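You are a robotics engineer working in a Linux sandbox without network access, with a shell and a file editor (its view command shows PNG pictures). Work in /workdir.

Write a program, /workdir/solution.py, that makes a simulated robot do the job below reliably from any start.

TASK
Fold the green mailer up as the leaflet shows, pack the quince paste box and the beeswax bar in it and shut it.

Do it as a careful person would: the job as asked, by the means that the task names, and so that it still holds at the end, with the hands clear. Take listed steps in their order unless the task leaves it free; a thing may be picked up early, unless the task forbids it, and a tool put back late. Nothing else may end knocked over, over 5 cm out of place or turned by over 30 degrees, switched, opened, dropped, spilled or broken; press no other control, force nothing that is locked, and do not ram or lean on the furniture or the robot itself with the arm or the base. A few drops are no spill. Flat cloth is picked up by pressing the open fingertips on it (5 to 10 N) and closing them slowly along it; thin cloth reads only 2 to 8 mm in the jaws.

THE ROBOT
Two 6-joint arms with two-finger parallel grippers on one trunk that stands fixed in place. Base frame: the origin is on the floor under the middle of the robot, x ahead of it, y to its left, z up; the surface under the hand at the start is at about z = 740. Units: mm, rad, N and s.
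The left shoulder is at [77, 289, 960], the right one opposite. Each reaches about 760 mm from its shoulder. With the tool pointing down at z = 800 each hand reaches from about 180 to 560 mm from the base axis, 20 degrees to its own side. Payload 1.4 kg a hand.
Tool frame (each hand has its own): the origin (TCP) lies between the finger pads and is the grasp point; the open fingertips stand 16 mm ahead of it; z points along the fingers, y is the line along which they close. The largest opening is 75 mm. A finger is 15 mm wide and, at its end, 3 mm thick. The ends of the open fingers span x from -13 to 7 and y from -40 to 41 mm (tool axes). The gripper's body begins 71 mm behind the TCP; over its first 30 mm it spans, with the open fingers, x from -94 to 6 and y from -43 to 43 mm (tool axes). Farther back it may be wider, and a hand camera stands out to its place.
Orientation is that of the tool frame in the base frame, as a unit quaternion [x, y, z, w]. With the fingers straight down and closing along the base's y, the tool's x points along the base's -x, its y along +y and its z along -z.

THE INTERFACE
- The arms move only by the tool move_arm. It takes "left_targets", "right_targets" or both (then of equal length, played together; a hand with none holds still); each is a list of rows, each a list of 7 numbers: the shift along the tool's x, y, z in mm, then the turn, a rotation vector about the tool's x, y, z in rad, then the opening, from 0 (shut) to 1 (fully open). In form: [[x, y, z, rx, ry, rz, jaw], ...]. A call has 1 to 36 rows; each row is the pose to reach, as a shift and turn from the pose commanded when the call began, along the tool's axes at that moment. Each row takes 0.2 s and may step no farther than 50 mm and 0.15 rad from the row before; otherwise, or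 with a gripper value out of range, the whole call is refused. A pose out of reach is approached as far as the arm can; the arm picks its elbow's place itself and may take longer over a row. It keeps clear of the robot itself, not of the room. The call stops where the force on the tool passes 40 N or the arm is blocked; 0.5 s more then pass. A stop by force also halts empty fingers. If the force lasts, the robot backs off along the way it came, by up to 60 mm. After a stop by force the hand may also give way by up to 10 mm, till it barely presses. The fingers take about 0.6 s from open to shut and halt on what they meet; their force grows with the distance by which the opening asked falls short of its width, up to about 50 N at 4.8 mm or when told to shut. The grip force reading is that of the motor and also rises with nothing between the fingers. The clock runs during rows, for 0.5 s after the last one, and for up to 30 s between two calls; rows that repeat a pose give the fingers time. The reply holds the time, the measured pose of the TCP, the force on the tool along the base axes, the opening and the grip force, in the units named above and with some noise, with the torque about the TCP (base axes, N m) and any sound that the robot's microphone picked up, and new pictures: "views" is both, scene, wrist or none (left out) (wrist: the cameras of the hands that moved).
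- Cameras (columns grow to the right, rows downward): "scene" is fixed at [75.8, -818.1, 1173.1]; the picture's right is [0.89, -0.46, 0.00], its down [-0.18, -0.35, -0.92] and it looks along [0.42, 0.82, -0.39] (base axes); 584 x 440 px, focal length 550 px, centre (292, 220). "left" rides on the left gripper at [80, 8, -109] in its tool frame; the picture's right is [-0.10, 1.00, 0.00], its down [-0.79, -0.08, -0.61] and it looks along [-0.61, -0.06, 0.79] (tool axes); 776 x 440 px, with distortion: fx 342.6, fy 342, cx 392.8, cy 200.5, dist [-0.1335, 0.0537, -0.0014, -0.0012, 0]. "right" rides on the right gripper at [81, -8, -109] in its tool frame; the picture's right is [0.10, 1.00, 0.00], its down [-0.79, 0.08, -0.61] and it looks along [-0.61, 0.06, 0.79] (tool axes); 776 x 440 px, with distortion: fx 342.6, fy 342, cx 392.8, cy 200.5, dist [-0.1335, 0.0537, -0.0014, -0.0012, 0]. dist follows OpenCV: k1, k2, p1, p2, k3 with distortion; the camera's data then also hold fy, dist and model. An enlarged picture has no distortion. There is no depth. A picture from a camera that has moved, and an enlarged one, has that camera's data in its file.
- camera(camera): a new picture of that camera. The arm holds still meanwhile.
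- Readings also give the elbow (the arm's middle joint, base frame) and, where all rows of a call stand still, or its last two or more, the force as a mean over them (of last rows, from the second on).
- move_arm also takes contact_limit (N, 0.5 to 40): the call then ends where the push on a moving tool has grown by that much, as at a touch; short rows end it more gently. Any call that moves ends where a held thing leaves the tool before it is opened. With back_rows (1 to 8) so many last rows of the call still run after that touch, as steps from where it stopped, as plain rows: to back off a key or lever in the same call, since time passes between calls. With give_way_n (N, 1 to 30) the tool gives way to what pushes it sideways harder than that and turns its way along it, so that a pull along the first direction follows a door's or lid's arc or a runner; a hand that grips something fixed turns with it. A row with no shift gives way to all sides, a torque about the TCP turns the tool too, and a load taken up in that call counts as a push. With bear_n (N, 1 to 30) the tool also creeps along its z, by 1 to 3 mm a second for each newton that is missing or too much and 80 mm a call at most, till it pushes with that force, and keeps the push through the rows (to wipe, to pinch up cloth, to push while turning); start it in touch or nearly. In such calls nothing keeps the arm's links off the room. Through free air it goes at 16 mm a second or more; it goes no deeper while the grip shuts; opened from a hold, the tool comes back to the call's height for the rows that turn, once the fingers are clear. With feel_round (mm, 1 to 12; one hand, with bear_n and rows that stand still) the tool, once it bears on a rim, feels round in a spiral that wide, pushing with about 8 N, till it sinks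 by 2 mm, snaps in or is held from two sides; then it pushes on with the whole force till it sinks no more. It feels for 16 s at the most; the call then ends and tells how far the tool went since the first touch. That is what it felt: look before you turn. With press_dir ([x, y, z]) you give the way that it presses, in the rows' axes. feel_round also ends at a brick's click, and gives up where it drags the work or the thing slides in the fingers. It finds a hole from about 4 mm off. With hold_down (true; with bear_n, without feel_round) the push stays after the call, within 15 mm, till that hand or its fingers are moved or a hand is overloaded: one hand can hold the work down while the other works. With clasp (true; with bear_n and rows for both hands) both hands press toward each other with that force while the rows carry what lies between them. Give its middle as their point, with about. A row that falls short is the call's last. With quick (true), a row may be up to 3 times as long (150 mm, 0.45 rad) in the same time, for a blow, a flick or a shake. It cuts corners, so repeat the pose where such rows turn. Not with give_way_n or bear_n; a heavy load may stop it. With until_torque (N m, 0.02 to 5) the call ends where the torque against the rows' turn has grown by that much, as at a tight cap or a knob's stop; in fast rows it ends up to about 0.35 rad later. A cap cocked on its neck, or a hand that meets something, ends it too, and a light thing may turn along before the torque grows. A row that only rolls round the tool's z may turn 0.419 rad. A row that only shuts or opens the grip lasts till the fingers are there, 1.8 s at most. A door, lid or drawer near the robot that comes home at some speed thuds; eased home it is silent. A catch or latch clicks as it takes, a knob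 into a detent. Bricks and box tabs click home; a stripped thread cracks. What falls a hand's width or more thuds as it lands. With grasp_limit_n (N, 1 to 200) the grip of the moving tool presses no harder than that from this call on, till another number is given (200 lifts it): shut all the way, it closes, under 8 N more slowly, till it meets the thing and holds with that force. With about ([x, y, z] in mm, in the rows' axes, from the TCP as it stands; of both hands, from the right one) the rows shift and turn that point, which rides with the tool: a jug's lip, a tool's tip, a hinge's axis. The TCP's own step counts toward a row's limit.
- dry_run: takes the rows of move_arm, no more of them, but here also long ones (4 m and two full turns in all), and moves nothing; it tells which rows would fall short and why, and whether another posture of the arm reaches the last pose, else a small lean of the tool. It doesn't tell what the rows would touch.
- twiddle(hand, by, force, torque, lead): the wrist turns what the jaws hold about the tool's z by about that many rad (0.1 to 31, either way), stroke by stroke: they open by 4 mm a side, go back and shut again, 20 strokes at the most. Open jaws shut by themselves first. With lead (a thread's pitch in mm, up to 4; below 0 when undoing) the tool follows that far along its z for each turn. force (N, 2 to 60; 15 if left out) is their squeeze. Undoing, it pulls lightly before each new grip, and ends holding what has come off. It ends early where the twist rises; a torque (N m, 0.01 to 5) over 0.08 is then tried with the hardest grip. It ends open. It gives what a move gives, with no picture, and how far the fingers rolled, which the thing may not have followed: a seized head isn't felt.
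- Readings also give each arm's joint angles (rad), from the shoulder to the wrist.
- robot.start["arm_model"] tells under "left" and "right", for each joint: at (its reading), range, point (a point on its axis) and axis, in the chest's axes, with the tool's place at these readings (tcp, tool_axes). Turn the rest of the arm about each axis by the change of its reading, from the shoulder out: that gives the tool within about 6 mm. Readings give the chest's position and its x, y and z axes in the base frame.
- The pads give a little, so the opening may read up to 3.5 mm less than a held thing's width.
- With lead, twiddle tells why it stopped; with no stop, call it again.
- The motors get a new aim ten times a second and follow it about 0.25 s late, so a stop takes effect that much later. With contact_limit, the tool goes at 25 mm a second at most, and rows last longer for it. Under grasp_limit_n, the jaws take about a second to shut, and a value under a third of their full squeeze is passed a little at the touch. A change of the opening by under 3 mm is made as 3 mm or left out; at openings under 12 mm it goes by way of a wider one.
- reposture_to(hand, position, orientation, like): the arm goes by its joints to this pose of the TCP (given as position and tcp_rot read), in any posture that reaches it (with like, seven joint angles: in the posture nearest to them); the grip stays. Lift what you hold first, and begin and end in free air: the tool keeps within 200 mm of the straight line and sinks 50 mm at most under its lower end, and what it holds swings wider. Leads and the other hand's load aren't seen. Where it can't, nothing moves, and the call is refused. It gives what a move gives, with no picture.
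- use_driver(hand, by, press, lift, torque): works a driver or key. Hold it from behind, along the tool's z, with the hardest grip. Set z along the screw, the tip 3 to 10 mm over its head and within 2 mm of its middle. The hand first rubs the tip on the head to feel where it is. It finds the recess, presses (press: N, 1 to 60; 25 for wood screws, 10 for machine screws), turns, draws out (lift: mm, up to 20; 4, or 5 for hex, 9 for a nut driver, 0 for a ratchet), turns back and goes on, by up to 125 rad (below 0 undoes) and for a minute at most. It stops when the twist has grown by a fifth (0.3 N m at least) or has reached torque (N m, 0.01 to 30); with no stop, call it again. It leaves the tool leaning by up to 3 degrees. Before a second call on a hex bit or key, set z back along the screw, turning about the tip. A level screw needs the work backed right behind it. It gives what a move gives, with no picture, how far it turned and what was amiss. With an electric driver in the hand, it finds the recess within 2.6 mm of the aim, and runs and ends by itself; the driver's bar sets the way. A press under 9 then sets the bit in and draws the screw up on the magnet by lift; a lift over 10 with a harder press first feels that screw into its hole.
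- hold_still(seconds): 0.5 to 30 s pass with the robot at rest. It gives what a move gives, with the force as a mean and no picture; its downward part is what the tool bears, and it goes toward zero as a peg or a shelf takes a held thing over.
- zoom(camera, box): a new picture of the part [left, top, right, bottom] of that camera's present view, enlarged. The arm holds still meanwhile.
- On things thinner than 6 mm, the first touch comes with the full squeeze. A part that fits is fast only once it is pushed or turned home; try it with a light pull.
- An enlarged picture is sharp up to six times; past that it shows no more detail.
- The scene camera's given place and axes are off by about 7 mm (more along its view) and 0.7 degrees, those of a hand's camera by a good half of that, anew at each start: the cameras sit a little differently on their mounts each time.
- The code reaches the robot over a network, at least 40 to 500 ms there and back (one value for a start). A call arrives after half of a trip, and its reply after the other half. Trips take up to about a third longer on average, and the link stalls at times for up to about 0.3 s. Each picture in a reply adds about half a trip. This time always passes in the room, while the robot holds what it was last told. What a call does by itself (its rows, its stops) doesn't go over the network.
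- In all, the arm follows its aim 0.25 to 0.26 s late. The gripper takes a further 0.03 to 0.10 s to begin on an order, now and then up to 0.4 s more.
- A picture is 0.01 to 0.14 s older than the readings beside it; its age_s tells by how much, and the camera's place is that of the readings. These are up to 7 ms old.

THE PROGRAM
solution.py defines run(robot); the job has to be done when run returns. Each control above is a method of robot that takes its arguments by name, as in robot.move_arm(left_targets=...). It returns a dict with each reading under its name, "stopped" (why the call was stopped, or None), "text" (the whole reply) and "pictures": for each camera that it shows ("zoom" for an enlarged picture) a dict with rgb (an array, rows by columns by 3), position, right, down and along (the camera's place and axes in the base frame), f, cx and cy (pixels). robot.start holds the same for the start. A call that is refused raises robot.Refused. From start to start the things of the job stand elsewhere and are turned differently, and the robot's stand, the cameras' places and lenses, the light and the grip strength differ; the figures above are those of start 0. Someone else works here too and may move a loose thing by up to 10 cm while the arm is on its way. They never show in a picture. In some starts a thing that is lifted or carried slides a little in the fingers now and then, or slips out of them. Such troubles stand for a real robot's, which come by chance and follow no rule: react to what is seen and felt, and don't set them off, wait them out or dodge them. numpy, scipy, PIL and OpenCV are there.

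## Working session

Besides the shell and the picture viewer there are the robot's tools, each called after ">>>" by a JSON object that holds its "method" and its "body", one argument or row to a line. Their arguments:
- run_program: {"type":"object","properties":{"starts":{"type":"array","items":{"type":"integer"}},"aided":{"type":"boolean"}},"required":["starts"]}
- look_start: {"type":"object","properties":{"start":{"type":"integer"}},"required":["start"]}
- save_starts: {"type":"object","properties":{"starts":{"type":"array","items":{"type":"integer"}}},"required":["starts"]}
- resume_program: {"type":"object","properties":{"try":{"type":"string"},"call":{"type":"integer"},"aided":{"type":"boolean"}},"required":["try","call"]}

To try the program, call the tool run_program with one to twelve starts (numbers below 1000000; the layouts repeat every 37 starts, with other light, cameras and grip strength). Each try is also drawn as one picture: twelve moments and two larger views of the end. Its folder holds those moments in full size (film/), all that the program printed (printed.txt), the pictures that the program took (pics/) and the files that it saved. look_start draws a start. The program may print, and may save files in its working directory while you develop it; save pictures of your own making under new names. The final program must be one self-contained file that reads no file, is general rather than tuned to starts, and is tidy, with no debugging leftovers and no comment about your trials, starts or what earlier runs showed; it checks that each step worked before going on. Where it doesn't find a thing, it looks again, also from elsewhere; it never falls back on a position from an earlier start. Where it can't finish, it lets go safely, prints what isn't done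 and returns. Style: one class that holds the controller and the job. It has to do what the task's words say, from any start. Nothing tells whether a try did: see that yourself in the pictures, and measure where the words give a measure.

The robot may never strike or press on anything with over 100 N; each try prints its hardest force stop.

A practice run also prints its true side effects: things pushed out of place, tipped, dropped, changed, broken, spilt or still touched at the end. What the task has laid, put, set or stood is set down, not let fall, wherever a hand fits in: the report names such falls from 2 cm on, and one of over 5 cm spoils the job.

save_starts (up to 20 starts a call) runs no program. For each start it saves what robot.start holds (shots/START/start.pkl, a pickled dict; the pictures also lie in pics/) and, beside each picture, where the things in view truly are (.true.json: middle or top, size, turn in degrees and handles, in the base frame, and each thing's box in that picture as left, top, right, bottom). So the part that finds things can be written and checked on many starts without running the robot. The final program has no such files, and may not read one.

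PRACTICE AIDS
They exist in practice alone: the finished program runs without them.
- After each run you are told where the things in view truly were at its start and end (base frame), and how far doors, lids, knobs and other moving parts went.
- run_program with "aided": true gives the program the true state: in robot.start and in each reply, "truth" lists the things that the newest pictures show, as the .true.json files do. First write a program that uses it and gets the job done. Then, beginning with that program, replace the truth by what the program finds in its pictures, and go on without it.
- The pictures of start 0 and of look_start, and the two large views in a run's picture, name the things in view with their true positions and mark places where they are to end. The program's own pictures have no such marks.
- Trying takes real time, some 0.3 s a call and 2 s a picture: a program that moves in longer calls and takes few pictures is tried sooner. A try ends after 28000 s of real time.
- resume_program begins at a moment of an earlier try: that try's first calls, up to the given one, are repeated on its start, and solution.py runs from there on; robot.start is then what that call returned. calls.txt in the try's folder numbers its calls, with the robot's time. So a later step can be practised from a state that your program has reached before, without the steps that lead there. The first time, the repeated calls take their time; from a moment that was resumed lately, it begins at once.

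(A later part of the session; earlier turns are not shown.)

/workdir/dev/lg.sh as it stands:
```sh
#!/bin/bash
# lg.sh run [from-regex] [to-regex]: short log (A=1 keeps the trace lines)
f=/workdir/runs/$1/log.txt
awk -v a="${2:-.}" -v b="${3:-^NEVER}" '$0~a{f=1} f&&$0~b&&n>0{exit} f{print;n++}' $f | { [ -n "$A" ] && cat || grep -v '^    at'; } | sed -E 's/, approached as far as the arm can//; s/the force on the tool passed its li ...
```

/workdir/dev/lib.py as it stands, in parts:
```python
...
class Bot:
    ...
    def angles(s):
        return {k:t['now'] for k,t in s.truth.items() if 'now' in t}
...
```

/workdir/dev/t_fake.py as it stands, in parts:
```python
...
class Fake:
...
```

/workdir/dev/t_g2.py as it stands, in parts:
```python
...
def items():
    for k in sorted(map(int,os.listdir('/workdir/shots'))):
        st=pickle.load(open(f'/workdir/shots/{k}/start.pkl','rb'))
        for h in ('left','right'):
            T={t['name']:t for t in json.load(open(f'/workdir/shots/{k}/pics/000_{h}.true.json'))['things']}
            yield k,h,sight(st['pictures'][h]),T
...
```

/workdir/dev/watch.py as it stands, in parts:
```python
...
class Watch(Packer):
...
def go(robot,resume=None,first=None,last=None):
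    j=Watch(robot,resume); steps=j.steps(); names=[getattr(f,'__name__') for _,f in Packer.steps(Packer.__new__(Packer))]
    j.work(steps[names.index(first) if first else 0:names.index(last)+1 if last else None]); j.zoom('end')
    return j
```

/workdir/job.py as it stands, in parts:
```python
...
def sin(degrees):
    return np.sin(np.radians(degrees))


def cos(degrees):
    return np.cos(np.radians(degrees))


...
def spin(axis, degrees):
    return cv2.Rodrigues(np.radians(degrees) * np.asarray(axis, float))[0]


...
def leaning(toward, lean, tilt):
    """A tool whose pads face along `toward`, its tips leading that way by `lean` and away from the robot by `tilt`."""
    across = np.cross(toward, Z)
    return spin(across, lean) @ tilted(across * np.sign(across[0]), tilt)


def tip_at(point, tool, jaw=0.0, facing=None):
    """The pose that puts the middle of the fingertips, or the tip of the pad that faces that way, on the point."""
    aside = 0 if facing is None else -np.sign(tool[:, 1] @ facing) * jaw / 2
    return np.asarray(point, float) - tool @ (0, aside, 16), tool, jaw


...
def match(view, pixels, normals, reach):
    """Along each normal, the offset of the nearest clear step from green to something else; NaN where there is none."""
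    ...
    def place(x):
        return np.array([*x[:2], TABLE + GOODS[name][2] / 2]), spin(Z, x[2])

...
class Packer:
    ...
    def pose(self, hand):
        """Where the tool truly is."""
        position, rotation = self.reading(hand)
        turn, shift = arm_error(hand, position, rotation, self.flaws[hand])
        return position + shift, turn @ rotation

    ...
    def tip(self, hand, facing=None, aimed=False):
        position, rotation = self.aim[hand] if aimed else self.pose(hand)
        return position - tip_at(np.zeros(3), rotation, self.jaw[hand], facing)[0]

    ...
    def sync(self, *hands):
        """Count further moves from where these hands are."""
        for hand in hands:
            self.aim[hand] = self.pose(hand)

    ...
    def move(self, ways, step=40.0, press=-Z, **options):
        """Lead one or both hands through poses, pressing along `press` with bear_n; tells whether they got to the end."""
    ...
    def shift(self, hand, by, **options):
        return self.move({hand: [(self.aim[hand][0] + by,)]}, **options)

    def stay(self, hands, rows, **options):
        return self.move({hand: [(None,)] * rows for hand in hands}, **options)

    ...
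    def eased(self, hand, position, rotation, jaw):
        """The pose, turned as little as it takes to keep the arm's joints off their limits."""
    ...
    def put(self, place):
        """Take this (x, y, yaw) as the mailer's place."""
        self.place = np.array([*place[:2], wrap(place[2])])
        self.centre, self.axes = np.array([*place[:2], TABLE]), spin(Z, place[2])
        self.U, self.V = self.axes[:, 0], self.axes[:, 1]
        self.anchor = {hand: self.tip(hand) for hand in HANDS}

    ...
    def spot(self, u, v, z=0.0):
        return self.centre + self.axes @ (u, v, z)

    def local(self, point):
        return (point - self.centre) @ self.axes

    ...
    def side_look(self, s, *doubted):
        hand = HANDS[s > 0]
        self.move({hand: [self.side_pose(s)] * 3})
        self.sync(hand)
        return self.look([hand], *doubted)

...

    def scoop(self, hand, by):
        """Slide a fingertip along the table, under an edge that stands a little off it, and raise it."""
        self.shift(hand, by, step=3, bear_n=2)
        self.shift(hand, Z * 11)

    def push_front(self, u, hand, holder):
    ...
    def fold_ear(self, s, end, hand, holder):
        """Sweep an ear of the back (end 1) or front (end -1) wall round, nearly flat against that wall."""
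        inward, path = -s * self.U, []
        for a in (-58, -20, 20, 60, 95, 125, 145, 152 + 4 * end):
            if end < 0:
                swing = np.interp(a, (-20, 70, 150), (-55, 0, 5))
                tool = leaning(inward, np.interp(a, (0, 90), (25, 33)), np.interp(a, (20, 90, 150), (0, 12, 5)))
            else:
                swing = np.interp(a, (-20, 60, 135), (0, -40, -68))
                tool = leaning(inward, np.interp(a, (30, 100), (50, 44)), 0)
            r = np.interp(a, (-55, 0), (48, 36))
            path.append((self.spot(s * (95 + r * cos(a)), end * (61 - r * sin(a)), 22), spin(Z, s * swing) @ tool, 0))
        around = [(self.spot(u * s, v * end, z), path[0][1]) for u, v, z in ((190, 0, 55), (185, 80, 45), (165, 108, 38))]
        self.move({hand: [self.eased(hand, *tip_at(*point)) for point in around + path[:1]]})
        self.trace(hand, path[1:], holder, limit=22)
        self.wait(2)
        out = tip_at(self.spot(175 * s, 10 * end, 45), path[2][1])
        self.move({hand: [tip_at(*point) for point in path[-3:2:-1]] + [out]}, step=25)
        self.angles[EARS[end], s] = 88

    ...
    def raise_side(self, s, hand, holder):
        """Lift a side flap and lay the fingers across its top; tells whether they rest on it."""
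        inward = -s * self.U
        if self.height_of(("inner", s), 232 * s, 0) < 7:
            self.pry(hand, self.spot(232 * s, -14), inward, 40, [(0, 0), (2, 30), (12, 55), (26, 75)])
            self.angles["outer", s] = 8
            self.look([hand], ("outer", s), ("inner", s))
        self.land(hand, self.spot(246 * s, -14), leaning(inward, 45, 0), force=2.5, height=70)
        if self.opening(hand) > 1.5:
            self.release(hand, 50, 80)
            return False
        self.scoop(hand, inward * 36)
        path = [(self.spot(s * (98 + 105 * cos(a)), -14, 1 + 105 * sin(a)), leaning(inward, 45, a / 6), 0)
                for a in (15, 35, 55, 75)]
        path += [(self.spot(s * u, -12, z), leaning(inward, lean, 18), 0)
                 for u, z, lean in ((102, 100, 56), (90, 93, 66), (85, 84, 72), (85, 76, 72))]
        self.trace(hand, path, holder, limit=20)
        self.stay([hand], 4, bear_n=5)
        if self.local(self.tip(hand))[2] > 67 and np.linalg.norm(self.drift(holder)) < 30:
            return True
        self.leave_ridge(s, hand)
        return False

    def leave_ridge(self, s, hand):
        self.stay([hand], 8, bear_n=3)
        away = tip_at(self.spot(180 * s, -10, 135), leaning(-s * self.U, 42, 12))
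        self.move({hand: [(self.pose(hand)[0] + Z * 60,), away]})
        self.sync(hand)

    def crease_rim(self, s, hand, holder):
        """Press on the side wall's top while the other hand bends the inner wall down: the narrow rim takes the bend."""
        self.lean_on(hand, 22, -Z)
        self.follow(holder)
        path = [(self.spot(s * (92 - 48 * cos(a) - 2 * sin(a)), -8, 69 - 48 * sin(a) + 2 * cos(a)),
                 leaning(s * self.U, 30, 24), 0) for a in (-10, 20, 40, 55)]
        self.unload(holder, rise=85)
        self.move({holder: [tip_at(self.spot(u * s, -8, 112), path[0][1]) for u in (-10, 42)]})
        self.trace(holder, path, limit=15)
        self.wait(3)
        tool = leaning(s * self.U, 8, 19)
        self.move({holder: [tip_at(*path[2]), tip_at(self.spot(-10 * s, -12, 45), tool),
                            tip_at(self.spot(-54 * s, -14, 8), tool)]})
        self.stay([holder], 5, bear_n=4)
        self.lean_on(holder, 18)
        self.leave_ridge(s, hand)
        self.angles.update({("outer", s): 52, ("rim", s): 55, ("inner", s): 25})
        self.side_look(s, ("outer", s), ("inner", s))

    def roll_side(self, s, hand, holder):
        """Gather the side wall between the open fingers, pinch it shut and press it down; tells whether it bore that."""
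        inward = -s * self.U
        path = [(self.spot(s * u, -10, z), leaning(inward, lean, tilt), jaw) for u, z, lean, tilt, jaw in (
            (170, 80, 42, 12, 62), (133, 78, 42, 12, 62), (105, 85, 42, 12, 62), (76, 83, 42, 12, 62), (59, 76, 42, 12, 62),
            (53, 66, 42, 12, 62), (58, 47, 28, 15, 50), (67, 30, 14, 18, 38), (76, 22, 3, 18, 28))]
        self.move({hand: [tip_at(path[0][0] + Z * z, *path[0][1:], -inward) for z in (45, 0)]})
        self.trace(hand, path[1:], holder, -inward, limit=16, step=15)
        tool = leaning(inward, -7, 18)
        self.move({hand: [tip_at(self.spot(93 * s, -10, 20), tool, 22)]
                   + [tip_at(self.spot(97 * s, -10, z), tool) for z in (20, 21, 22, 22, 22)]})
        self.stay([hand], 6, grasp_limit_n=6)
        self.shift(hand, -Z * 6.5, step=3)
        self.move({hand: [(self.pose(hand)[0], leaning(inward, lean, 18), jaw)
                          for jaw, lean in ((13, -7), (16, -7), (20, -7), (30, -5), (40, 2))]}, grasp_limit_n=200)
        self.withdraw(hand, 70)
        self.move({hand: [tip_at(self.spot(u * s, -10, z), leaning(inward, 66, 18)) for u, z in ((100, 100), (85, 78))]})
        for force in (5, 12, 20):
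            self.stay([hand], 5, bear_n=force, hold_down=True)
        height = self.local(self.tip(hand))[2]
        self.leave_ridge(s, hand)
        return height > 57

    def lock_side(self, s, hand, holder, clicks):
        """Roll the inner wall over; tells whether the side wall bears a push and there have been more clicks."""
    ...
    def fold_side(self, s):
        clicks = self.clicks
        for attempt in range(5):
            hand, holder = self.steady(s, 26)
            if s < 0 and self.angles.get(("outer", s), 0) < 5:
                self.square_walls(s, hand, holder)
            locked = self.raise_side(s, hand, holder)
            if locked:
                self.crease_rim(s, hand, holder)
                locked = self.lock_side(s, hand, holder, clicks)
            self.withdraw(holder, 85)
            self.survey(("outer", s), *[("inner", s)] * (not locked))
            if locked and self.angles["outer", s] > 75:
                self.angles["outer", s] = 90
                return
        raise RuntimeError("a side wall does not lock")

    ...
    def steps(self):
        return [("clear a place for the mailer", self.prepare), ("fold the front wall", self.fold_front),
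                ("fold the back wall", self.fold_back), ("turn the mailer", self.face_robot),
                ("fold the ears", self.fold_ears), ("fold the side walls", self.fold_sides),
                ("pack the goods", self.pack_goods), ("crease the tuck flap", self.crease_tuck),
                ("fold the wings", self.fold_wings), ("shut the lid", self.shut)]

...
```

```bash
cd /workdir; python3 - <<'EOF'
s=open('job.py').read()
def rep(old,new):
    global s
    assert s.count(old)==1,(s.count(old),old)
    s=s.replace(old,new)
rep('''            path.append((self.spot(s * (95 + r * cos(a)), end * (61 - r * sin(a)), 22), spin(Z, s * swing) @ tool, 0))
''','''            point = self.spot(s * (95 + r * cos(a)), end * (61 - r * sin(a)), 22)
            path.append((point, self.eased(hand, *tip_at(point, spin(Z, s * swing) @ tool))[1], 0))
''')
open('job.py','w').write(s)
EOF
cat dev/t_fake.py
```

```text
import sys,pickle,numpy as np
sys.path.insert(0,'/workdir')
import job
from job import *
st=pickle.load(open('/workdir/shots/2/start.pkl','rb'))
class Fake:
    class Refused(Exception): pass
    def __init__(s):
        s.start=dict(st); s.s=dict(st,stopped=None,text=''); s.n=0; s.rows=0; s.pics=0; s.grip=None; s.worst=[]
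    def move_arm(s,**k):
        s.n+=1; s.s=dict(s.s,text='click')
        L=[len(k[h+'_targets']) for h in HANDS if h+'_targets' in k]; assert len(set(L))==1 and L[0]<=36,L; s.rows+=L[0]
        for h in HANDS:
            r=k.get(h+'_targets')
            if not r: continue
            r=np.array(r); assert np.isfinite(r).all()
            d=np.diff(np.vstack([np.zeros(7),r]),axis=0); R=Rotation.from_rotvec(np.vstack([np.zeros(3),r[:,3:6]]))
            assert np.linalg.norm(d[:,:3],axis=1).max()<50 and (R[:-1].inv()*R[1:]).magnitude().max()<0.15,(np.linalg.norm(d[:,:3],axis=1).max(),(R[:-1].inv()*R[1:]).magnitude().max())
            R0=Rotation.from_quat(s.s[h+'_tcp_rot']); p0=np.array(s.s[h+'_position'])
            m=min(slack(h,p0+R0.apply(x[:3]),(R0*Rotation.from_rotvec(x[3:6])).as_matrix()) for x in r)
            if m<-0.03:
                f=sys._getframe(); names=[]
                while f: names.append(f.f_code.co_name); f=f.f_back
                print('   slack',h,round(m,2),[n for n in names if n not in('move_arm','play','<genexpr>','move','<module>','work','run')])
            s.s[h+'_position']=(p0+R0.apply(r[-1,:3])).tolist(); s.s[h+'_tcp_rot']=(R0*Rotation.from_rotvec(r[-1,3:6])).as_quat().tolist()
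            s.s[h+'_opening']=max(r[-1,6]*75,5)
        return s.s
    def hold_still(s,seconds): s.rows+=seconds*5; return s.s
    def camera(s,camera): s.pics+=1; return dict(s.s,pictures=st['pictures'])
class T(Packer):
    def calibrate(s):
        s.put(s.P0); return [],True
    def recognise(s,views,*d):
        if getattr(s,'dragged',0): s.put(s.home); s.dragged=0
        if 'tuck' in d and 'wing' in str(s.angles): s.angles.setdefault('tuck',0)
        for k in d: s.angles.setdefault(k,0)
        if getattr(s,'bent',0) and s.angles['tuck']==0: s.angles['tuck']=50
        if d==('lid','tuck') and s.angles['lid']==10: s.angles['lid']=20
        return True
    def bend_tuck(s): super().bend_tuck(); s.bent=1
    def drag(s): super().drag(); s.dragged=1
    def view(s,h): s.robot.pics+=1; return None
    def holds(s,h,n): return True
    def seat(s,*a): return 6,0,0
    def contains(s,*a): return True
    def raise_side(s,*a): super().raise_side(*a); return True
    def find_good(s,name,views=()): return G[name],20.
G={'quince paste box':np.array([400,250,740.]),'beeswax bar':np.array([420,-300,740.])}
cur=[None]
def sg(views,name,floor=0):
    return (1,cur[0] if cur[0] is not None else G[name],cur[1])
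job.spot_good=sg
_t=Packer.take
def take(s,name,point,yaw,tilts):
    cur[:]=[point,yaw]; return _t(s,name,point,yaw,tilts)
T.take=take
for P0 in ([420,-50,30],[400,30,150]):
    r=Fake(); j=T(r); j.P0=np.array(P0,float); job.search_blank=lambda v:j.place
    for what,f in j.steps():
        f(); print(what,r.n,'calls',round(r.rows*.2+r.n*.8),'s',r.pics,'pics')
    j.let_go()
```

```bash
cd /workdir; cat > dev/t_reach.py <<'EOF'
"""least slack per step when the mailer lies at the edge of its tolerance"""
import sys,io,contextlib,re,collections
src=open('/workdir/dev/t_fake.py').read().split("for P0 in")[0].replace("if m<-0.03:","if m<0.03:")
exec(src)
class E(T):
    def recognise(s,views,*d):
        r=super().recognise(views,*d); s.put(s.home+s.off); return r
    def at_home(s,leeway=1): return True
    def face_robot(s): s.home=np.array([s.hx,0,-90.]); s.put(s.home+s.off)
res=collections.defaultdict(dict)
cases=[(425,(0,0,0)),(410,(0,0,0)),(425,(18,0,0)),(410,(-18,0,0)),(425,(0,18,0)),(425,(10,0,6)),(425,(10,0,-6)),(410,(-10,0,6)),(410,(-10,0,-6)),(425,(20,0,10)),(410,(-25,0,10))]
for hx,off in cases:
    r=Fake(); j=E(r); j.hx=hx; j.off=np.array(off,float); j.home=np.array([hx-15.,0,0]); j.put(j.home); j.parked={'quince paste box':(np.array([480,460,740.]),0.),'beeswax bar':(np.array([480,-460,740.]),0.)}
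    out=io.StringIO()
    with contextlib.redirect_stdout(out):
        for what,f in j.steps()[1:]: f()
    for l in out.getvalue().splitlines():
        m=re.match(r"   slack (\w+) (\S+) (\[.*)",l); names=[n for n in eval(m[3]) if n not in('stay','shift','trace')]
        k=m[1][0]+' '+'<'.join(names[:2]); res[k][hx,off]=min(res[k].get((hx,off),9),float(m[2]))
print(' '*32,*[f'{hx+o[0]},{o[1]},{o[2]}'.rjust(9) for hx,o in cases])
for k,v in res.items(): print(k.ljust(32),*[str(v.get(c,'')).rjust(9) for c in cases])
EOF
timeout 570 python3 dev/t_reach.py
```

```text
                                   425,0,0   410,0,0   443,0,0   392,0,0  425,18,0   435,0,6  435,0,-6   400,0,6  400,0,-6  445,0,10  385,0,10
r withdraw<release                                       -0.02                         -0.39               -0.09               -0.54     -0.21
l tuck_in<shut                                            0.02                                                                                
r fold_ear<fold_ears                                                0.02                                              0.03                    
l fold_ear<fold_ears                                                0.02                                    0.03                         -0.02
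r leave_ridge<crease_rim                                                                 0.0                                   -0.37          
r travel<spread_out                                                                    -0.09                                   -0.37     -0.05
l leave_ridge<crease_rim                                                                           0.0                                        
r lean_on<crease_rim                                                                                                           -0.15          
r crease_tuck                                                                                                                    0.0          
l fold_wing<fold_wings                                                                                                         -0.03     -0.07
l get_under_back<fold_back                                                                                                               -0.21
```

```bash
cd /workdir; timeout 500 python3 dev/t_fake.py 2>&1 | grep -v calls; cat > solution.py <<'EOF'
import sys
sys.path.insert(0,'/workdir/dev')
from watch import *
def run(robot):
    go(robot,resume=('078_start30',159),first='fold_ears')
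EOF
```

```text
(no output)
```

>>> {"method": "resume_program", "body": {
  "try": "078_start30",
  "call": 159,
  "aided": true
}}

```text
start 30: the program ran to its end; ended at 1080 s after 590 calls; force stops 6, the hardest at 40 N; side effects: none; picture: runs/081_start30/film.png
truly, at the start (base frame, mm): green mailer middle [435.0, -60.0, 741.0], turned 150.0 degrees; quince paste box middle [500.0, 375.0, 749.0], turned 54.0 degrees; green mailer inside top [433.0, -63.0, 743.0], turned 150.0 degrees; beeswax bar middle [447.0, -418.0, 749.0], turned -154.0 degrees; green mailer tuck flap middle [303.0, -292.0, 741.0], turned to -0.0 degrees (shut 90.0, open 0.0); green mailer lid middle [345.0, -217.0, 741.0], turned to -0.0 degrees (shut 90.0, open 0.0); green mailer left lid wing middle [442.0, -273.0, 741.0], turned to 0.0 degrees (shut 90.0, open 0.0); green mailer right lid wing middle [249.0, -163.0, 741.0], turned to 0.0 degrees (shut 90.0, open 0.0)
truly, at the end (base frame, mm): green mailer middle [409.0, 1.0, 741.0], turned -88.0 degrees; green mailer right wall top middle [412.0, -94.0, 806.0], turned to 93.5 degrees (shut 90.0, open 0.0); green mailer left wall top middle [406.0, 96.0, 806.0], turned to 90.8 degrees (shut 90.0, open 0.0); green mailer right outer wall middle [412.0, -97.0, 774.0], turned to 89.6 degrees (shut 90.0, open 0.0); green mailer left outer wall middle [406.0, 100.0, 774.0], turned to 89.6 degrees (shut 90.0, open 0.0); green mailer right inner wall middle [411.0, -90.0, 774.0], turned to 85.9 degrees (shut 90.0, open 0.0); green mailer right lid wing middle [412.0, -84.0, 780.0], turned to 95.0 degrees (shut 90.0, open 0.0); green mailer left inner wall middle [406.0, 93.0, 774.0], turned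 to 88.5 degrees (shut 90.0, open 0.0); green mailer left lid wing middle [407.0, 86.0, 780.0], turned to 94.5 degrees (shut 90.0, open 0.0); green mailer lid middle [409.0, 1.0, 804.0], turned to 91.5 degrees (shut 90.0, open 0.0); green mailer front wall middle [350.0, 0.0, 774.0], turned to 89.4 degrees (shut 90.0, open 0.0); green mailer tuck flap middle [353.0, 0.0, 773.0], turned to 88.1 degrees (shut 90.0, open 0.0); green mailer back wall middle [467.0, 3.0, 774.0], turned to 90.8 degrees (shut 90.0, open 0.0)
truly, parts that move: green mailer tuck flap turns from 90 (shut) to 0 (open) degrees: -0 at the start, -0.6 to 119.1 on the way, 88.1 at the end; green mailer lid turns from 90 (shut) to 0 (open) degrees: -0 at the start, -34 to 91.5 on the way, 91.5 at the end; green mailer left lid wing turns from 90 (shut) to 0 (open) degrees: 0 at the start, -1.7 to 172 on the way, 94.5 at the end; green mailer right lid wing turns from 90 (shut) to 0 (open) degrees: 0 at the start, -1.7 to 172 on the way, 95 at the end; green mailer back wall turns from 90 (shut) to 0 (open) degrees: -0 at the start, -0.1 to 151.2 on the way, 90.8 at the end; green mailer right front ear turns from 90 (shut) to 0 (open) degrees: -0 at the start, -33.1 to 154 on the way, 89.5 at the end; green mailer right back ear turns from 90 (shut) to 0 (open) degrees: 0 at the start, -41 to 159.1 on the way, 89.5 at the end; green mailer right inner wall turns from 90 (shut) to 0 (open) degrees: -0 at the start, -0.1 to 111.4 on the way, 85.9 at the end
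```

```bash
cd /workdir; r=$(ls -d runs/*_start30 | tail -1); echo $r; W=170 dev/lg.sh $(basename $r) '==== fold_ears' '==== pack_goods' | cut -c1-170; tail -5 $r/log.txt | cut -c1-200
```

```text
runs/081_start30
==== fold_ears  call 160 t235
==== steady 1 24 call 160 t235
  look01 r+l [0.88] [426,-9,-92] err [1,0,0] front=89(89) back=86(86) lid=-2(-2) | Rfe=-16 Lfe=-16 Rbe=-20 Lbe=-20 front=89 lid=-2 back=86
  lean l [-53,-14,3] lag [1,1,-6] F [-4,-6,24] open 0.0
==== fold_ear 1 1 right left call 169 t247
==== fold_ear 1 -1 right left call 179 t262
  look02 r [0.86] [427,-11,-92] err [2,-1,0] front=78(79) back=79(76) lid=-5(-2) | Rfe=87 Rbe=89 front=79 back=76
  pinch_ear r [97,38,42] lag [-1,1,-1] F [-2,-2,0] open 3.6
  pinch_ear r [96,-34,41] lag [2,-1,0] F [-1,-2,0] open 4.0
==== steady -1 24 call 204 t301
  look03 l+r [0.66,0.66] [429,-9,-93] err [2,2,0] front=75(79) back=77(75) lid=-9(-6) | Rw=-2 lid=-6
  lean r [52,-16,2] lag [0,3,-6] F [4,-3,24] open 0.0
==== fold_ear -1 1 left right call 213 t314
==== fold_ear -1 -1 left right call 223 t329
  look04 l [0.9] [431,-8,-93] err [3,2,0] front=78(78) back=79(78) lid=-6(-5) | Lfe=88 Lbe=87 back=78
  pinch_ear l [-97,38,40] lag [2,1,0] F [1,-4,1] open 3.3
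  pinch_ear l [-97,-33,43] lag [-2,-3,-4] F [4,2,2] open 4.0
==== fold_sides  call 248 t368
==== fold_side -1 call 248 t368
==== steady -1 26 call 248 t368
  look05 l+r [0.78] [430,-7,-92] err [0,0,0] front=76(77) back=73(74) lid=-5(-6) | Lw=-2 front=77 back=74
  lean r [52,-15,2] lag [0,2,-6] F [7,-7,25] open 0.0
==== stand_up -1 -1 left right call 257 t380
  pinch_ear l [-96,-36,41] lag [1,-1,0] F [4,2,3] open 3.6
  stand_up l [-97,-27,33] lag [1,9,-2] F [2,-4,9] open 3.6
==== stand_up -1 1 left right call 264 t393
  pinch_ear l [-97,39,41] lag [0,-2,-1] F [2,-1,-1] open 4.0
  stand_up l [-96,28,31] lag [-1,-11,-2] F [-2,-7,12] open 4.3
  look06 l [0.84] [433,-5,-92] err [3,1,0] front=89(90) back=90(89) lid=-5(-5) | front=90 back=89
==== raise_side -1 left right call 273 t407
  pry l [-197,-14,8] lag [33,0,0] F [-12,4,8] open 61.1
  look07 l [0.84] [443,-8,-97] err [3,1,0] front=89(90) back=90(90) lid=-1(-2) Lo=0(0) Li=5(7) | Li=7 Lw=7 lid=-2
  scoop l [-226,-12,2] lag [16,1,0] F [-19,2,11] open 0.0
  !! 286 432.0 ['stopped in row 2 (right hand): FORCE 40 N 
  lean r [53,-16,2] lag [-2,2,-6] F [6,-6,25] open 0.0
  !! 290 437.1 ['stopped in row 3 (right hand): FORCE 40 N 
  lean r [57,-14,2] lag [-1,1,-6] F [6,-6,25] open 0.0
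  !! 295 443.2 ['stopped in row 2 (right hand): FORCE 40 N 
  lean r [60,-13,1] lag [-1,2,-6] F [6,-6,26] open 0.0
  raise_side l [-84,-12,77] lag [-3,0,-2] F [-2,-1,5] open 0.0
  #307 raise_side off [-1,15,0] Lfe=90 Li=14 Lr=5 Lw=0 Lo=90 Lbe=90 back=88
==== crease_rim -1 left right call 307 t455
  lean l [-82,-11,71] lag [-5,-1,-7] F [-10,0,17] open 0.0
  crease_rim r [53,-15,5] lag [1,1,-1] F [1,0,3] open 0.0
  lean r [53,-15,2] lag [1,2,-4] F [6,-6,19] open 0.0
  leave_ridge l [-83,-14,19] lag [-4,1,-1] F [0,1,2] open 0.0
  look08 l [0.83] [456,-46,-88] err [0,-2,0] front=90(83) back=85(86) lid=-1(-1) Lo=50(50) Li=25(12) | Lfe=86 Li=12 Lr=2 Lo=50 Lbe=87 front=83 back=86
==== roll_side -1 left right call 326 t483
  !! 331 490.9 ['stopped in row 3 (left hand): FORCE 40 N 
  lean r [18,-32,2] lag [0,2,-4] F [5,-5,20] open 0.0
  !! 338 499.1 ['left hand out of reach: row 2 (row 2: the arm would meet the other arm; short by 2.0 mm and 0.07 rad)']
  #339 traced off [-5,35,-1] tilt 3 Li=14 Lr=63 Lo=27 Rbe=88
  !! 340 500.6 ['left hand out of reach: row 1 (row 1: the arm would meet the other arm; short by 12.0 mm and 0.07 rad)']
  roll_side l [-103,-12,29] lag [0,0,0] F [-16,1,8] open 23.4
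  !! 342 508.5 ['left hand out of reach: row 3 (row 3: the arm would meet the other arm; short by 4.0 mm and 0.0 rad)']
  !! 343 510.0 ['left hand out of reach: row 1 (row 1: the arm would meet the other arm; short by 1.0 mm and 0.052 rad)']
  !! 344 510.9 ['left hand out of reach: row 1 (row 1: the arm would meet the other arm; short by 1.0 mm and 0.052 rad)']
  !! 345 512.2 ['left hand out of reach: row 1 (row 1: the arm would meet the other arm; short by 2.0 mm and 0.052 rad)']
  roll_side l [-57,-10,79] lag [-28,0,-1] F [-19,-5,4] open 2.0
  roll_side l [-55,-10,78] lag [-30,0,-4] F [-19,-3,3] open 2.0
  roll_side l [-52,-9,75] lag [-33,-1,-6] F [-21,-4,8] open 2.0
  roll_side l [-48,-7,71] lag [-37,-3,-9] F [-22,-4,14] open 2.0
  leave_ridge l [-48,-6,73] lag [-37,-4,-4] F [-18,3,5] open 2.0
  leave_ridge l [-157,6,94] lag [-23,-16,41] F [6,2,-10] open 2.0
  side_look l [-194,-31,105] lag [-11,-19,-5] F [10,6,-13] open 2.3
  look09 l [0.48,0.48,0.5] [456,-46,-88] err [-4,-35,-2] front=90(80) back=85(82) lid=-1(-1) | Lfe=88 Li=-9 Lr=13 Ro=8 Lo=42 Lbe=90 front=80 back=82  ** BAD
  look10 l [0.26,0.24,0.22] [456,-46,-88] err [12,-70,-1] front=90(80) back=85(81) lid=-1(-0) | Li=-28 Lr=10 Lo=67  ** BAD
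  !! travel spread_out 1 {'left': (23,6),'right': (18,8)}
  look11 l+r [0.63,0.63] [420,16,-88] err [2,1,0] front=79(80) back=81(81) lid=-0(-0) Lo=13(52) Li=35(-32) | Rfe=85 Li=-32 Ro=6 Lo=52
==== steady -1 26 call 363 t538
  look12 l+r [0.48,0.48,0.69,0.53] [420,16,-88] err [2,1,0] front=79(80) back=81(81) lid=-0(-0) |   ** BAD
  look13 l+r [0.52,0.52] [421,15,-88] err [2,0,0] front=77(80) back=82(81) lid=-2(-0) | 
  lean r [53,-15,1] lag [-1,3,-6] F [5,-7,27] open 0.0
==== raise_side -1 left right call 375 t558
  scoop l [-210,-16,3] lag [0,2,0] F [-1,-1,2] open 0.0
  raise_side l [-83,-12,74] lag [-5,0,-2] F [1,0,5] open 0.0
  #390 raise_side off [2,-1,0] Li=55 Lr=39 Lo=89
==== crease_rim -1 left right call 390 t576
  lean l [-78,-13,68] lag [-9,0,-7] F [-1,-1,20] open 0.0
  crease_rim r [55,-14,3] lag [-1,0,-1] F [3,-4,8] open 0.0
  lean r [55,-14,2] lag [-2,1,-4] F [6,-6,18] open 0.0
  leave_ridge l [-80,-12,68] lag [-7,0,-2] F [1,3,6] open 0.0
  look14 l [0.83] [423,16,-88] err [3,1,0] front=82(83) back=84(83) lid=-0(-0) Lo=50(54) Li=21(15) | Li=15 Lr=49 Lo=54 front=83 back=83
==== roll_side -1 left right call 409 t603
  #419 traced off [3,1,0] Li=79 Lr=83 Lo=89
  roll_side l [-93,-6,23] lag [-4,-4,-1] F [-7,-2,4] open 9.2
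  roll_side l [-84,-10,69] lag [-1,0,-2] F [-1,-3,5] open 0.0
  !! 427 629.4 ['heard: click,click']
  roll_side l [-81,-9,68] lag [-4,-1,-4] F [-6,-3,11] open 0.0
  roll_side l [-80,-10,66] lag [-5,0,-7] F [-10,-3,19] open 0.0
  leave_ridge l [-81,-9,67] lag [-4,-1,-2] F [-4,0,8] open 0.0
  look15 l+r [0.79] [424,16,-88] err [3,0,0] front=86(88) back=88(88) lid=-1(-0) Lo=89(90) | Lfe=90 Li=87 Lr=92 front=88 back=88
==== fold_side 1 call 435 t640
==== steady 1 26 call 435 t640
  look16 r+l [0.75] [422,16,-88] err [2,0,0] front=87(88) back=88(88) lid=-1(-0) | 
  lean l [-53,-14,3] lag [2,1,-6] F [-6,-8,27] open 0.0
==== raise_side 1 right left call 444 t653
  pry r [196,-14,6] lag [-32,0,0] F [11,3,8] open 60.7
  !! 450 666.0 ['stopped in row 3 (left hand): FORCE 40 N 
  lean l [-52,-14,3] lag [1,2,-6] F [-5,-7,25] open 0.0
  look17 r [0.85] [423,16,-88] err [1,-1,0] front=88(88) back=90(88) lid=-3(-0) Ro=4(3) Ri=16(8) | Ri=8 Rr=7 Ro=3
  scoop r [214,-13,0] lag [-4,-1,0] F [6,2,5] open 0.0
  raise_side r [85,-13,79] lag [1,-2,-2] F [1,-2,7] open 0.0
  #470 raise_side off [0,-1,0] Rfe=90 Ri=22 Rr=39 Ro=90 Rbe=90
==== crease_rim 1 right left call 470 t690
  lean r [81,-14,67] lag [5,-1,-7] F [1,0,20] open 0.0
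  crease_rim l [-54,-15,5] lag [0,1,-1] F [-1,-1,7] open 0.0
  lean l [-55,-15,4] lag [1,2,-5] F [-4,-6,20] open 0.0
  leave_ridge r [83,-14,68] lag [3,-2,-2] F [1,3,8] open 0.0
  look18 r [0.81] [424,17,-88] err [0,0,0] front=87(88) back=92(88) lid=-6(-1) Ro=52(52) Ri=27(24) | Rfe=87 Ri=24 Rr=58 Ro=52
==== roll_side 1 right left call 489 t717
  #499 traced off [-3,-1,-1] Rfe=90 Ri=60 Rr=98 Ro=89
  roll_side r [93,-8,22] lag [4,-2,0] F [7,1,7] open 10.6
  !! 502 733.6 ['heard: click,click']
  roll_side r [83,-11,69] lag [2,1,-2] F [2,-3,5] open 0.0
  roll_side r [82,-11,67] lag [3,1,-4] F [5,-2,11] open 0.0
  roll_side r [80,-12,66] lag [5,2,-7] F [12,-2,18] open 0.0
  leave_ridge r [80,-11,67] lag [5,1,-2] F [7,1,7] open 0.0
  look19 l+r [0.9] [429,19,-86] err [3,1,0] front=88(89) back=90(89) lid=-2(-2) Ro=89(90) | Ri=86 Rr=93 front=89 back=89
  #739 tuck_in off [10, 1, -1] tilt 0 lid=86 tuck=93
  shut l [12, -52, 65] lag [-2, -10, -4] F [-2, -3, 17] open 53.8
  look40 l+r [0.9] [416, -3, -89] err [1, 0, -1] lid=86(92) tuck=86(88) | Li=88 Lr=91 lid=92 tuck=88
The mailer is folded, packed and shut.
  #749 end off [1, 0, -1] tilt 0 
```

```bash
cd /workdir; cat > dev/t_scoop.py <<'EOF'
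import glob,re,os,sys,numpy as np
sin=lambda d:np.sin(np.radians(d))
rows=[]
for run in sorted(sum((glob.glob('/workdir/runs/'+p) for p in sys.argv[1:]),[])):
    if not os.path.exists(run+'/log.txt'): continue
    t=open(run+'/log.txt').read()
    for m in re.finditer(r'==== raise_side (-?1).*?(?===== (?:roll_side|steady|fold_side|pack_goods))',t,re.S):
        b=m[0]; s=int(m[1])
        lk=re.search(r'look\d+ \w \[.*?([LR])o=(-?\d+)\((-?\d+)\) [LR]i=(-?\d+)\((-?\d+)\)',b.split('scoop')[0]); sc=re.search(r'scoop \w \[(.*?)\] lag \[(.*?)\] F \[(.*?)\]',b)
        h=lambda o,i: 72*sin(o)+62*sin(o+i)
        lr=re.search(r'leave_ridge \w \[(.*?)\]',b); rs=re.search(r'  raise_side \w \[(.*?)\]',b); off=re.search(r'raise_side off \[(.*?)\]',b)
        rim=re.findall(r'[LR]r=(-?\d+)',b)
        f=lambda x:[int(v) for v in x.split(',')]
        rows.append((round(h(int(lk[2]),int(lk[4]))) if lk else -1,os.path.basename(run)[1:].replace('_start','/'),s,'scoop u',sc and s*f(sc[1])[0],'lag',sc and -s*f(sc[2])[0],'F',sc and s*f(sc[3])[0],'top',rs and f(rs[1])[2],'off',off and off[1].replace(' ',''),'ridge',lr and f(lr[1])[2],'rim',rim[-1:] ,'stops',b.count('FORCE')))
rows.sort(key=lambda r:r[0])
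print(len(rows),[r[0] for r in rows])
for r in rows:
    if r[0]<11 or r[6] is None or r[6]>6 or r[-1] or (r[-5] or 0)<62: print(*r)
EOF
python3 dev/t_scoop.py '07[345]_*' '081_*'
```

```text
65 [-1, 1, 3, 4, 5, 6, 6, 7, 8, 8, 8, 8, 8, 8, 8, 9, 9, 9, 11, 13, 13, 13, 13, 14, 14, 14, 14, 14, 14, 14, 14, 15, 15, 15, 15, 16, 16, 16, 16, 16, 18, 19, 20, 20, 21, 23, 23, 24, 24, 24, 25, 25, 25, 25, 26, 26, 26, 26, 26, 27, 27, 28, 28, 39, 83]
-1 81/30 -1 scoop u 210 lag 0 F 1 top 74 off 2,-1,0 ridge 68 rim ['49'] stops 0
1 73/11 -1 scoop u 225 lag 15 F 18 top 64 off -2,8,0 ridge 62 rim ['54'] stops 0
3 74/9 -1 scoop u 227 lag 17 F 18 top 83 off -2,4,1 ridge 69 rim ['58'] stops 0
4 75/41 -1 scoop u 226 lag 16 F 20 top 83 off -2,7,0 ridge 68 rim ['55'] stops 0
5 81/30 -1 scoop u 226 lag 16 F 19 top 77 off -1,15,0 ridge 19 rim ['2'] stops 0
6 73/0 -1 scoop u 227 lag 17 F 19 top 83 off -1,11,1 ridge 68 rim ['58'] stops 0
6 73/0 1 scoop u 225 lag 15 F 21 top 81 off -2,-7,0 ridge 66 rim ['58'] stops 0
7 75/45 -1 scoop u 225 lag 15 F 18 top 84 off -2,11,0 ridge 70 rim ['57'] stops 0
8 73/1 -1 scoop u 225 lag 15 F 19 top 82 off -1,6,1 ridge 67 rim ['57'] stops 0
8 74/18 -1 scoop u 226 lag 16 F 18 top 83 off -1,8,1 ridge 68 rim ['58'] stops 0
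8 74/42 -1 scoop u 225 lag 15 F 18 top 82 off -2,4,0 ridge 66 rim ['58'] stops 0
8 75/43 -1 scoop u 225 lag 15 F 20 top 84 off -1,7,-1 ridge 68 rim ['58'] stops 0
8 75/48 -1 scoop u 224 lag 14 F 18 top 80 off 0,3,-1 ridge 68 rim ['58'] stops 0
8 75/50 -1 scoop u 226 lag 15 F 18 top 84 off -2,6,0 ridge 69 rim ['58'] stops 0
8 75/53 -1 scoop u 225 lag 15 F 20 top 82 off -1,10,0 ridge 68 rim ['58'] stops 0
9 74/2 -1 scoop u 225 lag 15 F 20 top 83 off 0,8,0 ridge 69 rim ['58'] stops 0
9 75/47 -1 scoop u 224 lag 14 F 18 top 81 off 0,5,0 ridge 69 rim ['58'] stops 0
9 75/7 -1 scoop u 225 lag 14 F 18 top 80 off -1,4,0 ridge 69 rim ['58'] stops 0
11 73/13 -1 scoop u 220 lag 10 F 17 top 80 off -1,-1,0 ridge 70 rim ['58'] stops 0
13 74/2 1 scoop u 223 lag 13 F 19 top 76 off -2,1,0 ridge 73 rim ['58'] stops 0
13 74/3 -1 scoop u 221 lag 11 F 18 top 80 off 2,1,0 ridge 68 rim ['58'] stops 0
13 74/7 -1 scoop u 220 lag 10 F 15 top 80 off 0,1,0 ridge 69 rim ['58'] stops 0
14 73/10 -1 scoop u 220 lag 10 F 17 top 79 off 1,2,0 ridge 70 rim ['58'] stops 0
14 74/14 1 scoop u 220 lag 10 F 16 top 81 off 1,-1,0 ridge 69 rim ['58'] stops 0
14 74/18 1 scoop u 221 lag 11 F 16 top 79 off -1,-1,0 ridge 70 rim ['58'] stops 0
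14 75/17 1 scoop u 223 lag 13 F 19 top 81 off 2,-1,1 ridge 66 rim ['58'] stops 0
14 75/38 -1 scoop u 220 lag 10 F 15 top 80 off 0,0,0 ridge 68 rim ['58'] stops 0
15 74/12 -1 scoop u 217 lag 7 F 11 top 80 off -1,0,0 ridge 69 rim ['58'] stops 0
15 74/17 -1 scoop u 219 lag 9 F 13 top 79 off 1,0,0 ridge 70 rim ['58'] stops 0
15 74/19 -1 scoop u 220 lag 10 F 16 top 81 off 0,1,1 ridge 67 rim ['57'] stops 0
83 74/7 1 scoop u 225 lag 15 F 16 top 86 off -61,-57,11 ridge 58 rim ['5'] stops 0
```

```bash
cd /workdir; for r in 081_start30 075_start45 075_start37; do echo "## $r"; A=1 W=170 dev/lg.sh $r '==== raise_side -1' '==== roll_side' | cut -c1-150 | head -30; done
```

```text
## 081_start30
==== raise_side -1 left right call 273 t407
  pry l [-197,-14,8] lag [33,0,0] F [-12,4,8] open 61.1
  look07 l [0.84] [443,-8,-97] err [3,1,0] front=89(90) back=90(90) lid=-1(-2) Lo=0(0) Li=5(7) | Li=7 Lw=7 lid=-2
  scoop l [-226,-12,2] lag [16,1,0] F [-19,2,11] open 0.0
  !! 286 432.0 ['stopped in row 2 (right hand): FORCE 40 N 
  lean r [53,-16,2] lag [-2,2,-6] F [6,-6,25] open 0.0
  !! 290 437.1 ['stopped in row 3 (right hand): FORCE 40 N 
  lean r [57,-14,2] lag [-1,1,-6] F [6,-6,25] open 0.0
    at [-213,-9,21] err [-14,5,-7] lag [31,-4,17] F [-20,3,3] holder [58,-14,2] [8,-6,26]
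  !! 295 443.2 ['stopped in row 2 (right hand): FORCE 40 N 
  lean r [60,-13,1] lag [-1,2,-6] F [6,-6,26] open 0.0
    at [-169,-15,68] err [15,-2,7] lag [3,0,3] F [-4,4,-1] holder [60,-13,1] [6,-6,26]
    at [-155,-16,88] err [2,-2,1] lag [1,2,2] F [-2,3,-3] holder [60,-13,1] [6,-6,26]
    at [-123,-14,105] err [1,-1,3] lag [0,3,0] F [-2,6,-2] holder [60,-12,1] [5,-5,27]
    at [-101,-7,102] err [0,4,2] lag [0,-2,-3] F [-1,1,2] holder [60,-12,1] [6,-6,26]
    at [-88,-13,94] err [1,-1,1] lag [-1,-1,-4] F [-2,1,2] holder [60,-12,1] [6,-4,26]
    at [-83,-12,84] err [1,0,0] lag [-2,0,-4] F [-1,0,3] holder [60,-12,1] [4,-5,26]
    at [-84,-12,79] err [1,-1,3] lag [-3,0,-7] F [-1,-2,4] holder [60,-12,1] [4,-4,26]
  raise_side l [-84,-12,77] lag [-3,0,-2] F [-2,-1,5] open 0.0
  #307 raise_side off [-1,15,0] Lfe=90 Li=14 Lr=5 Lw=0 Lo=90 Lbe=90 back=88
==== crease_rim -1 left right call 307 t455
  lean l [-82,-11,71] lag [-5,-1,-7] F [-10,0,17] open 0.0
    at [-46,-8,79] err [-1,0,0] lag [3,1,-7] F [0,0,3]
    at [-46,-8,52] err [0,0,-2] lag [3,1,-6] F [0,-1,2]
    at [-51,-8,38] err [3,0,-2] lag [0,1,-4] F [2,-1,1]
    at [-62,-5,32] err [0,3,1] lag [0,-2,-6] F [2,-3,3]
  crease_rim r [53,-15,5] lag [1,1,-1] F [1,0,3] open 0.0
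  lean r [53,-15,2] lag [1,2,-4] F [6,-6,19] open 0.0
  leave_ridge l [-83,-14,19] lag [-4,1,-1] F [0,1,2] open 0.0
  look08 l [0.83] [456,-46,-88] err [0,-2,0] front=90(83) back=85(86) lid=-1(-1) Lo=50(50) Li=25(12) | Lfe=86 Li=12 Lr=2 Lo=50 Lbe=87 front=83 back=86
## 075_start45
==== raise_side -1 left right call 238 t443
  pry l [-197,-14,7] lag [33,0,0] F [-13,-3,7] open 60.6
  look18 l [0.85] [435,-9,-97] err [0,4,0] front=91(92) back=90(88) lid=-2(-1) Lo=-1(0) Li=9(7) | Li=7 Lw=8
  scoop l [-225,-12,0] lag [15,1,0] F [-18,2,10] open 0.0
  !! 251 472.7 ['stopped in row 2 (right hand): FORCE 40 N 
  lean r [52,-13,4] lag [-1,2,-6] F [6,-5,27] open 0.0
    at [-187,-9,35] err [11,4,7] lag [5,-3,3] F [-5,6,-2] holder [54,-12,4] [6,-4,25]
    at [-180,-13,63] err [3,1,2] lag [3,-4,2] F [-2,4,-3] holder [53,-12,4] [7,-4,25]
    at [-154,-15,90] err [3,-2,3] lag [0,-2,-1] F [-2,4,-2] holder [53,-12,4] [5,-4,26]
    at [-124,-14,103] err [0,-1,1] lag [0,-1,-2] F [-2,4,-2] holder [53,-12,4] [4,-4,25]
    at [-101,-9,101] err [0,2,1] lag [0,-3,-3] F [-1,-3,2] holder [53,-12,4] [6,-4,26]
    at [-87,-12,94] err [1,-1,1] lag [-1,-2,-4] F [-1,-2,2] holder [53,-12,4] [6,-5,25]
    at [-83,-12,89] err [1,-1,5] lag [-2,-2,-9] F [-1,1,6] holder [53,-12,4] [5,-4,25]
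    at [-83,-11,84] err [1,0,8] lag [-3,-2,-18] F [-3,-2,9] holder [53,-12,4] [5,-4,25]
  raise_side l [-83,-11,84] lag [-3,-2,-2] F [-3,-1,7] open 0.0
  #264 raise_side off [-2,11,0] Lfe=90 Li=23 Lr=16 Lo=90 Lw=0
==== crease_rim -1 left right call 264 t490
  lean l [-80,-12,70] lag [-6,-1,-7] F [-4,-1,19] open 0.0
    at [-45,-9,78] err [0,-1,-1] lag [1,1,-5] F [0,0,2]
    at [-48,-7,56] err [-2,1,2] lag [3,0,-7] F [0,0,3]
    at [-55,-6,39] err [-1,2,-1] lag [5,-1,-7] F [3,-2,5]
    at [-60,-8,28] err [3,0,-2] lag [3,-2,-6] F [5,-3,5]
  crease_rim r [52,-15,6] lag [2,1,-1] F [0,-1,7] open 0.0
  lean r [52,-15,4] lag [1,2,-4] F [5,-5,18] open 0.0
  leave_ridge l [-81,-12,70] lag [-6,-2,-2] F [1,1,9] open 0.0
  look19 l [0.68,0.68] [435,-18,-98] err [-2,2,-1] front=89(91) back=100(87) lid=-19(-1) Lo=55(52) Li=33(29) | Lfe=88 Li=29 Lr=57 Lo=52
## 075_start37
==== raise_side -1 left right call 232 t328
  pry l [-199,-16,8] lag [35,2,0] F [-13,-1,8] open 61.2
  look17 l [0.83] [435,9,-92] err [1,2,0] front=88(89) back=85(86) lid=-0(-2) Lo=1(0) Li=10(15) | Li=15
  scoop l [-212,-11,2] lag [2,-1,0] F [-4,1,2] open 0.0
    at [-200,-12,29] err [0,2,1] lag [2,-2,2] F [-3,3,-2] holder [51,-16,1] [5,-3,27]
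    at [-185,-13,60] err [-1,1,-2] lag [3,-3,3] F [-2,5,-3] holder [50,-16,1] [7,-4,27]
    at [-157,-15,89] err [2,-2,2] lag [1,-2,2] F [-3,4,-2] holder [50,-16,1] [5,-5,26]
    at [-124,-16,104] err [1,-3,2] lag [-1,1,1] F [-1,4,-1] holder [50,-16,1] [6,-4,26]
    at [-104,-9,102] err [-1,3,2] lag [1,-2,-1] F [-2,1,2] holder [50,-16,1] [4,-3,25]
    at [-89,-11,96] err [1,1,3] lag [-1,-3,-4] F [-2,1,3] holder [50,-16,1] [5,-4,26]
    at [-84,-12,88] err [1,0,4] lag [-2,-3,-9] F [0,1,6] holder [50,-16,1] [6,-4,26]
    at [-84,-13,80] err [1,-1,4] lag [-4,-3,-14] F [-1,2,8] holder [50,-15,1] [5,-5,26]
  raise_side l [-85,-12,80] lag [-3,-3,-2] F [0,1,8] open 0.0
  #254 raise_side off [1,1,0] Lbe=90 Lr=26 Lo=90 Li=41 Lfe=90
==== crease_rim -1 left right call 254 t359
  lean l [-81,-13,67] lag [-7,-3,-7] F [0,0,20] open 0.0
    at [-45,-8,78] err [0,0,-1] lag [1,0,-2] F [1,-1,2]
    at [-46,-9,55] err [1,-1,0] lag [0,1,-2] F [3,-1,2]
    at [-52,-9,40] err [2,-1,0] lag [-1,2,-2] F [4,-4,2]
    at [-63,-8,29] err [0,0,-2] lag [-1,2,0] F [5,-4,2]
  crease_rim r [54,-12,4] lag [0,-2,-1] F [3,-3,7] open 0.0
  lean r [55,-12,2] lag [-1,-1,-4] F [4,-3,19] open 0.0
  leave_ridge l [-81,-13,68] lag [-6,-3,-2] F [1,1,9] open 0.0
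  look18 l [0.71] [435,5,-92] err [1,-2,0] front=88(89) back=83(86) lid=2(-2) Lo=52(52) Li=25(25) | Lbe=88 Lr=57 Lo=52 Li=25
```

```bash
cd /workdir; python3 - <<'EOF'
s=open('job.py').read()
def rep(old,new):
    global s
    assert s.count(old)==1,(s.count(old),old)
    s=s.replace(old,new)
rep('''    def scoop(self, hand, by):
        """Slide a fingertip along the table, under an edge that stands a little off it, and raise it."""
        self.shift(hand, by, step=3, bear_n=2)
        self.shift(hand, Z * 11)
''','''    def scoop(self, hand, by, rise=11.0):
        """Slide a fingertip along the table, under an edge that stands a little off it, and raise it."""
        self.shift(hand, by, step=3, bear_n=2)
        self.shift(hand, Z * rise, step=12)
''')
rep('''        self.scoop(hand, inward * 36)
        path = [(self.spot(s * (98 + 105 * cos(a)), -14, 1 + 105 * sin(a)), leaning(inward, 45, a / 6), 0)
                for a in (15, 35, 55, 75)]
''','''        self.scoop(hand, inward * 36, 42)
        path = [(self.spot(s * (98 + 105 * cos(a)), -14, 1 + 105 * sin(a)), leaning(inward, 45, a / 6), 0)
                for a in (35, 55, 75)]
''')
rep('''    def leave_ridge(self, s, hand):
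        self.stay([hand], 8, bear_n=3)
        away = tip_at(self.spot(180 * s, -10, 135), leaning(-s * self.U, 42, 12))
        self.move({hand: [(self.pose(hand)[0] + Z * 60,), away]})
        self.sync(hand)
''','''    def leave_ridge(self, s, hand):
        """Ease the push on a side wall's top and lift the hand off; tells whether it still lay on that top."""
        self.stay([hand], 8, bear_n=3)
        height = self.local(self.tip(hand))[2]
        away = tip_at(self.spot(180 * s, -10, 135), leaning(-s * self.U, 42, 12))
        self.move({hand: [(self.pose(hand)[0] + Z * max(60, 110 - height),), away]})
        self.sync(hand)
        return height > 57
''')
rep('''        """Press on the side wall's top while the other hand bends the inner wall down: the narrow rim takes the bend."""
''','''        """Press on the side wall's top while the other hand bends the inner wall down, so that the narrow rim takes the bend.

        Tells whether the pressing hand stayed in place."""
''')
rep('''        self.leave_ridge(s, hand)
        self.angles.update({("outer", s): 52, ("rim", s): 55, ("inner", s): 25})
        self.side_look(s, ("outer", s), ("inner", s))
''','''        stayed = self.leave_ridge(s, hand)
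        self.angles.update({("outer", s): 52, ("rim", s): 55 * stayed, ("inner", s): 25})
        self.side_look(s, ("outer", s), ("inner", s))
        return stayed
''')
rep('''        height = self.local(self.tip(hand))[2]
        self.leave_ridge(s, hand)
        return height > 57

    def lock_side''','''        return self.leave_ridge(s, hand)

    def lock_side''')
rep('''            locked = self.raise_side(s, hand, holder)
            if locked:
                self.crease_rim(s, hand, holder)
                locked = self.lock_side(s, hand, holder, clicks)
''','''            locked = (self.raise_side(s, hand, holder) and self.crease_rim(s, hand, holder)
                      and self.lock_side(s, hand, holder, clicks))
''')
open('job.py','w').write(s)
EOF
for r in runs/07[2345]_*; do awk '/^====/{step=$2} step=="roll_side"&&/^  roll_side/{last=$0} step=="roll_side"&&/^  leave_ridge/{split(last,a,/[][]/); split($0,b,/[][]/); split(a[2],p,","); split(b[2],q,","); printf "%d>%d ", p[3], q[3]}' $r/log.txt; done | fold -w 200; echo
cat > solution.py <<'EOF'
import sys
sys.path.insert(0,'/workdir/dev')
from watch import *
def run(robot):
    j=Watch(robot,('081_start30',248)); j.fold_side(-1)
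EOF
```

```text
65>66 63>65 64>66 62>63 69>71 66>67 65>67 67>68 65>66 66>68 65>67 65>67 70>71 67>69 65>66 67>67 65>67 65>66 66>67 61>62 63>64 66>67 63>64 66>67 67>69 66>68 36>38 66>67 67>68 65>66 66>67 66>68 69>70 65
>67 66>67 65>66 62>64 66>67 66>67 6>7 55>56 51>51 51>51 51>52 66>67 64>66 63>65 66>67 66>67 64>65 65>66 66>67 65>67 64>65 65>66 65>66 66>67 66>67 67>68 66>67 66>68 68>69 65>66 65>66 66>66 65>67 66>67 
65>66 66>67 66>67 66>68 
```

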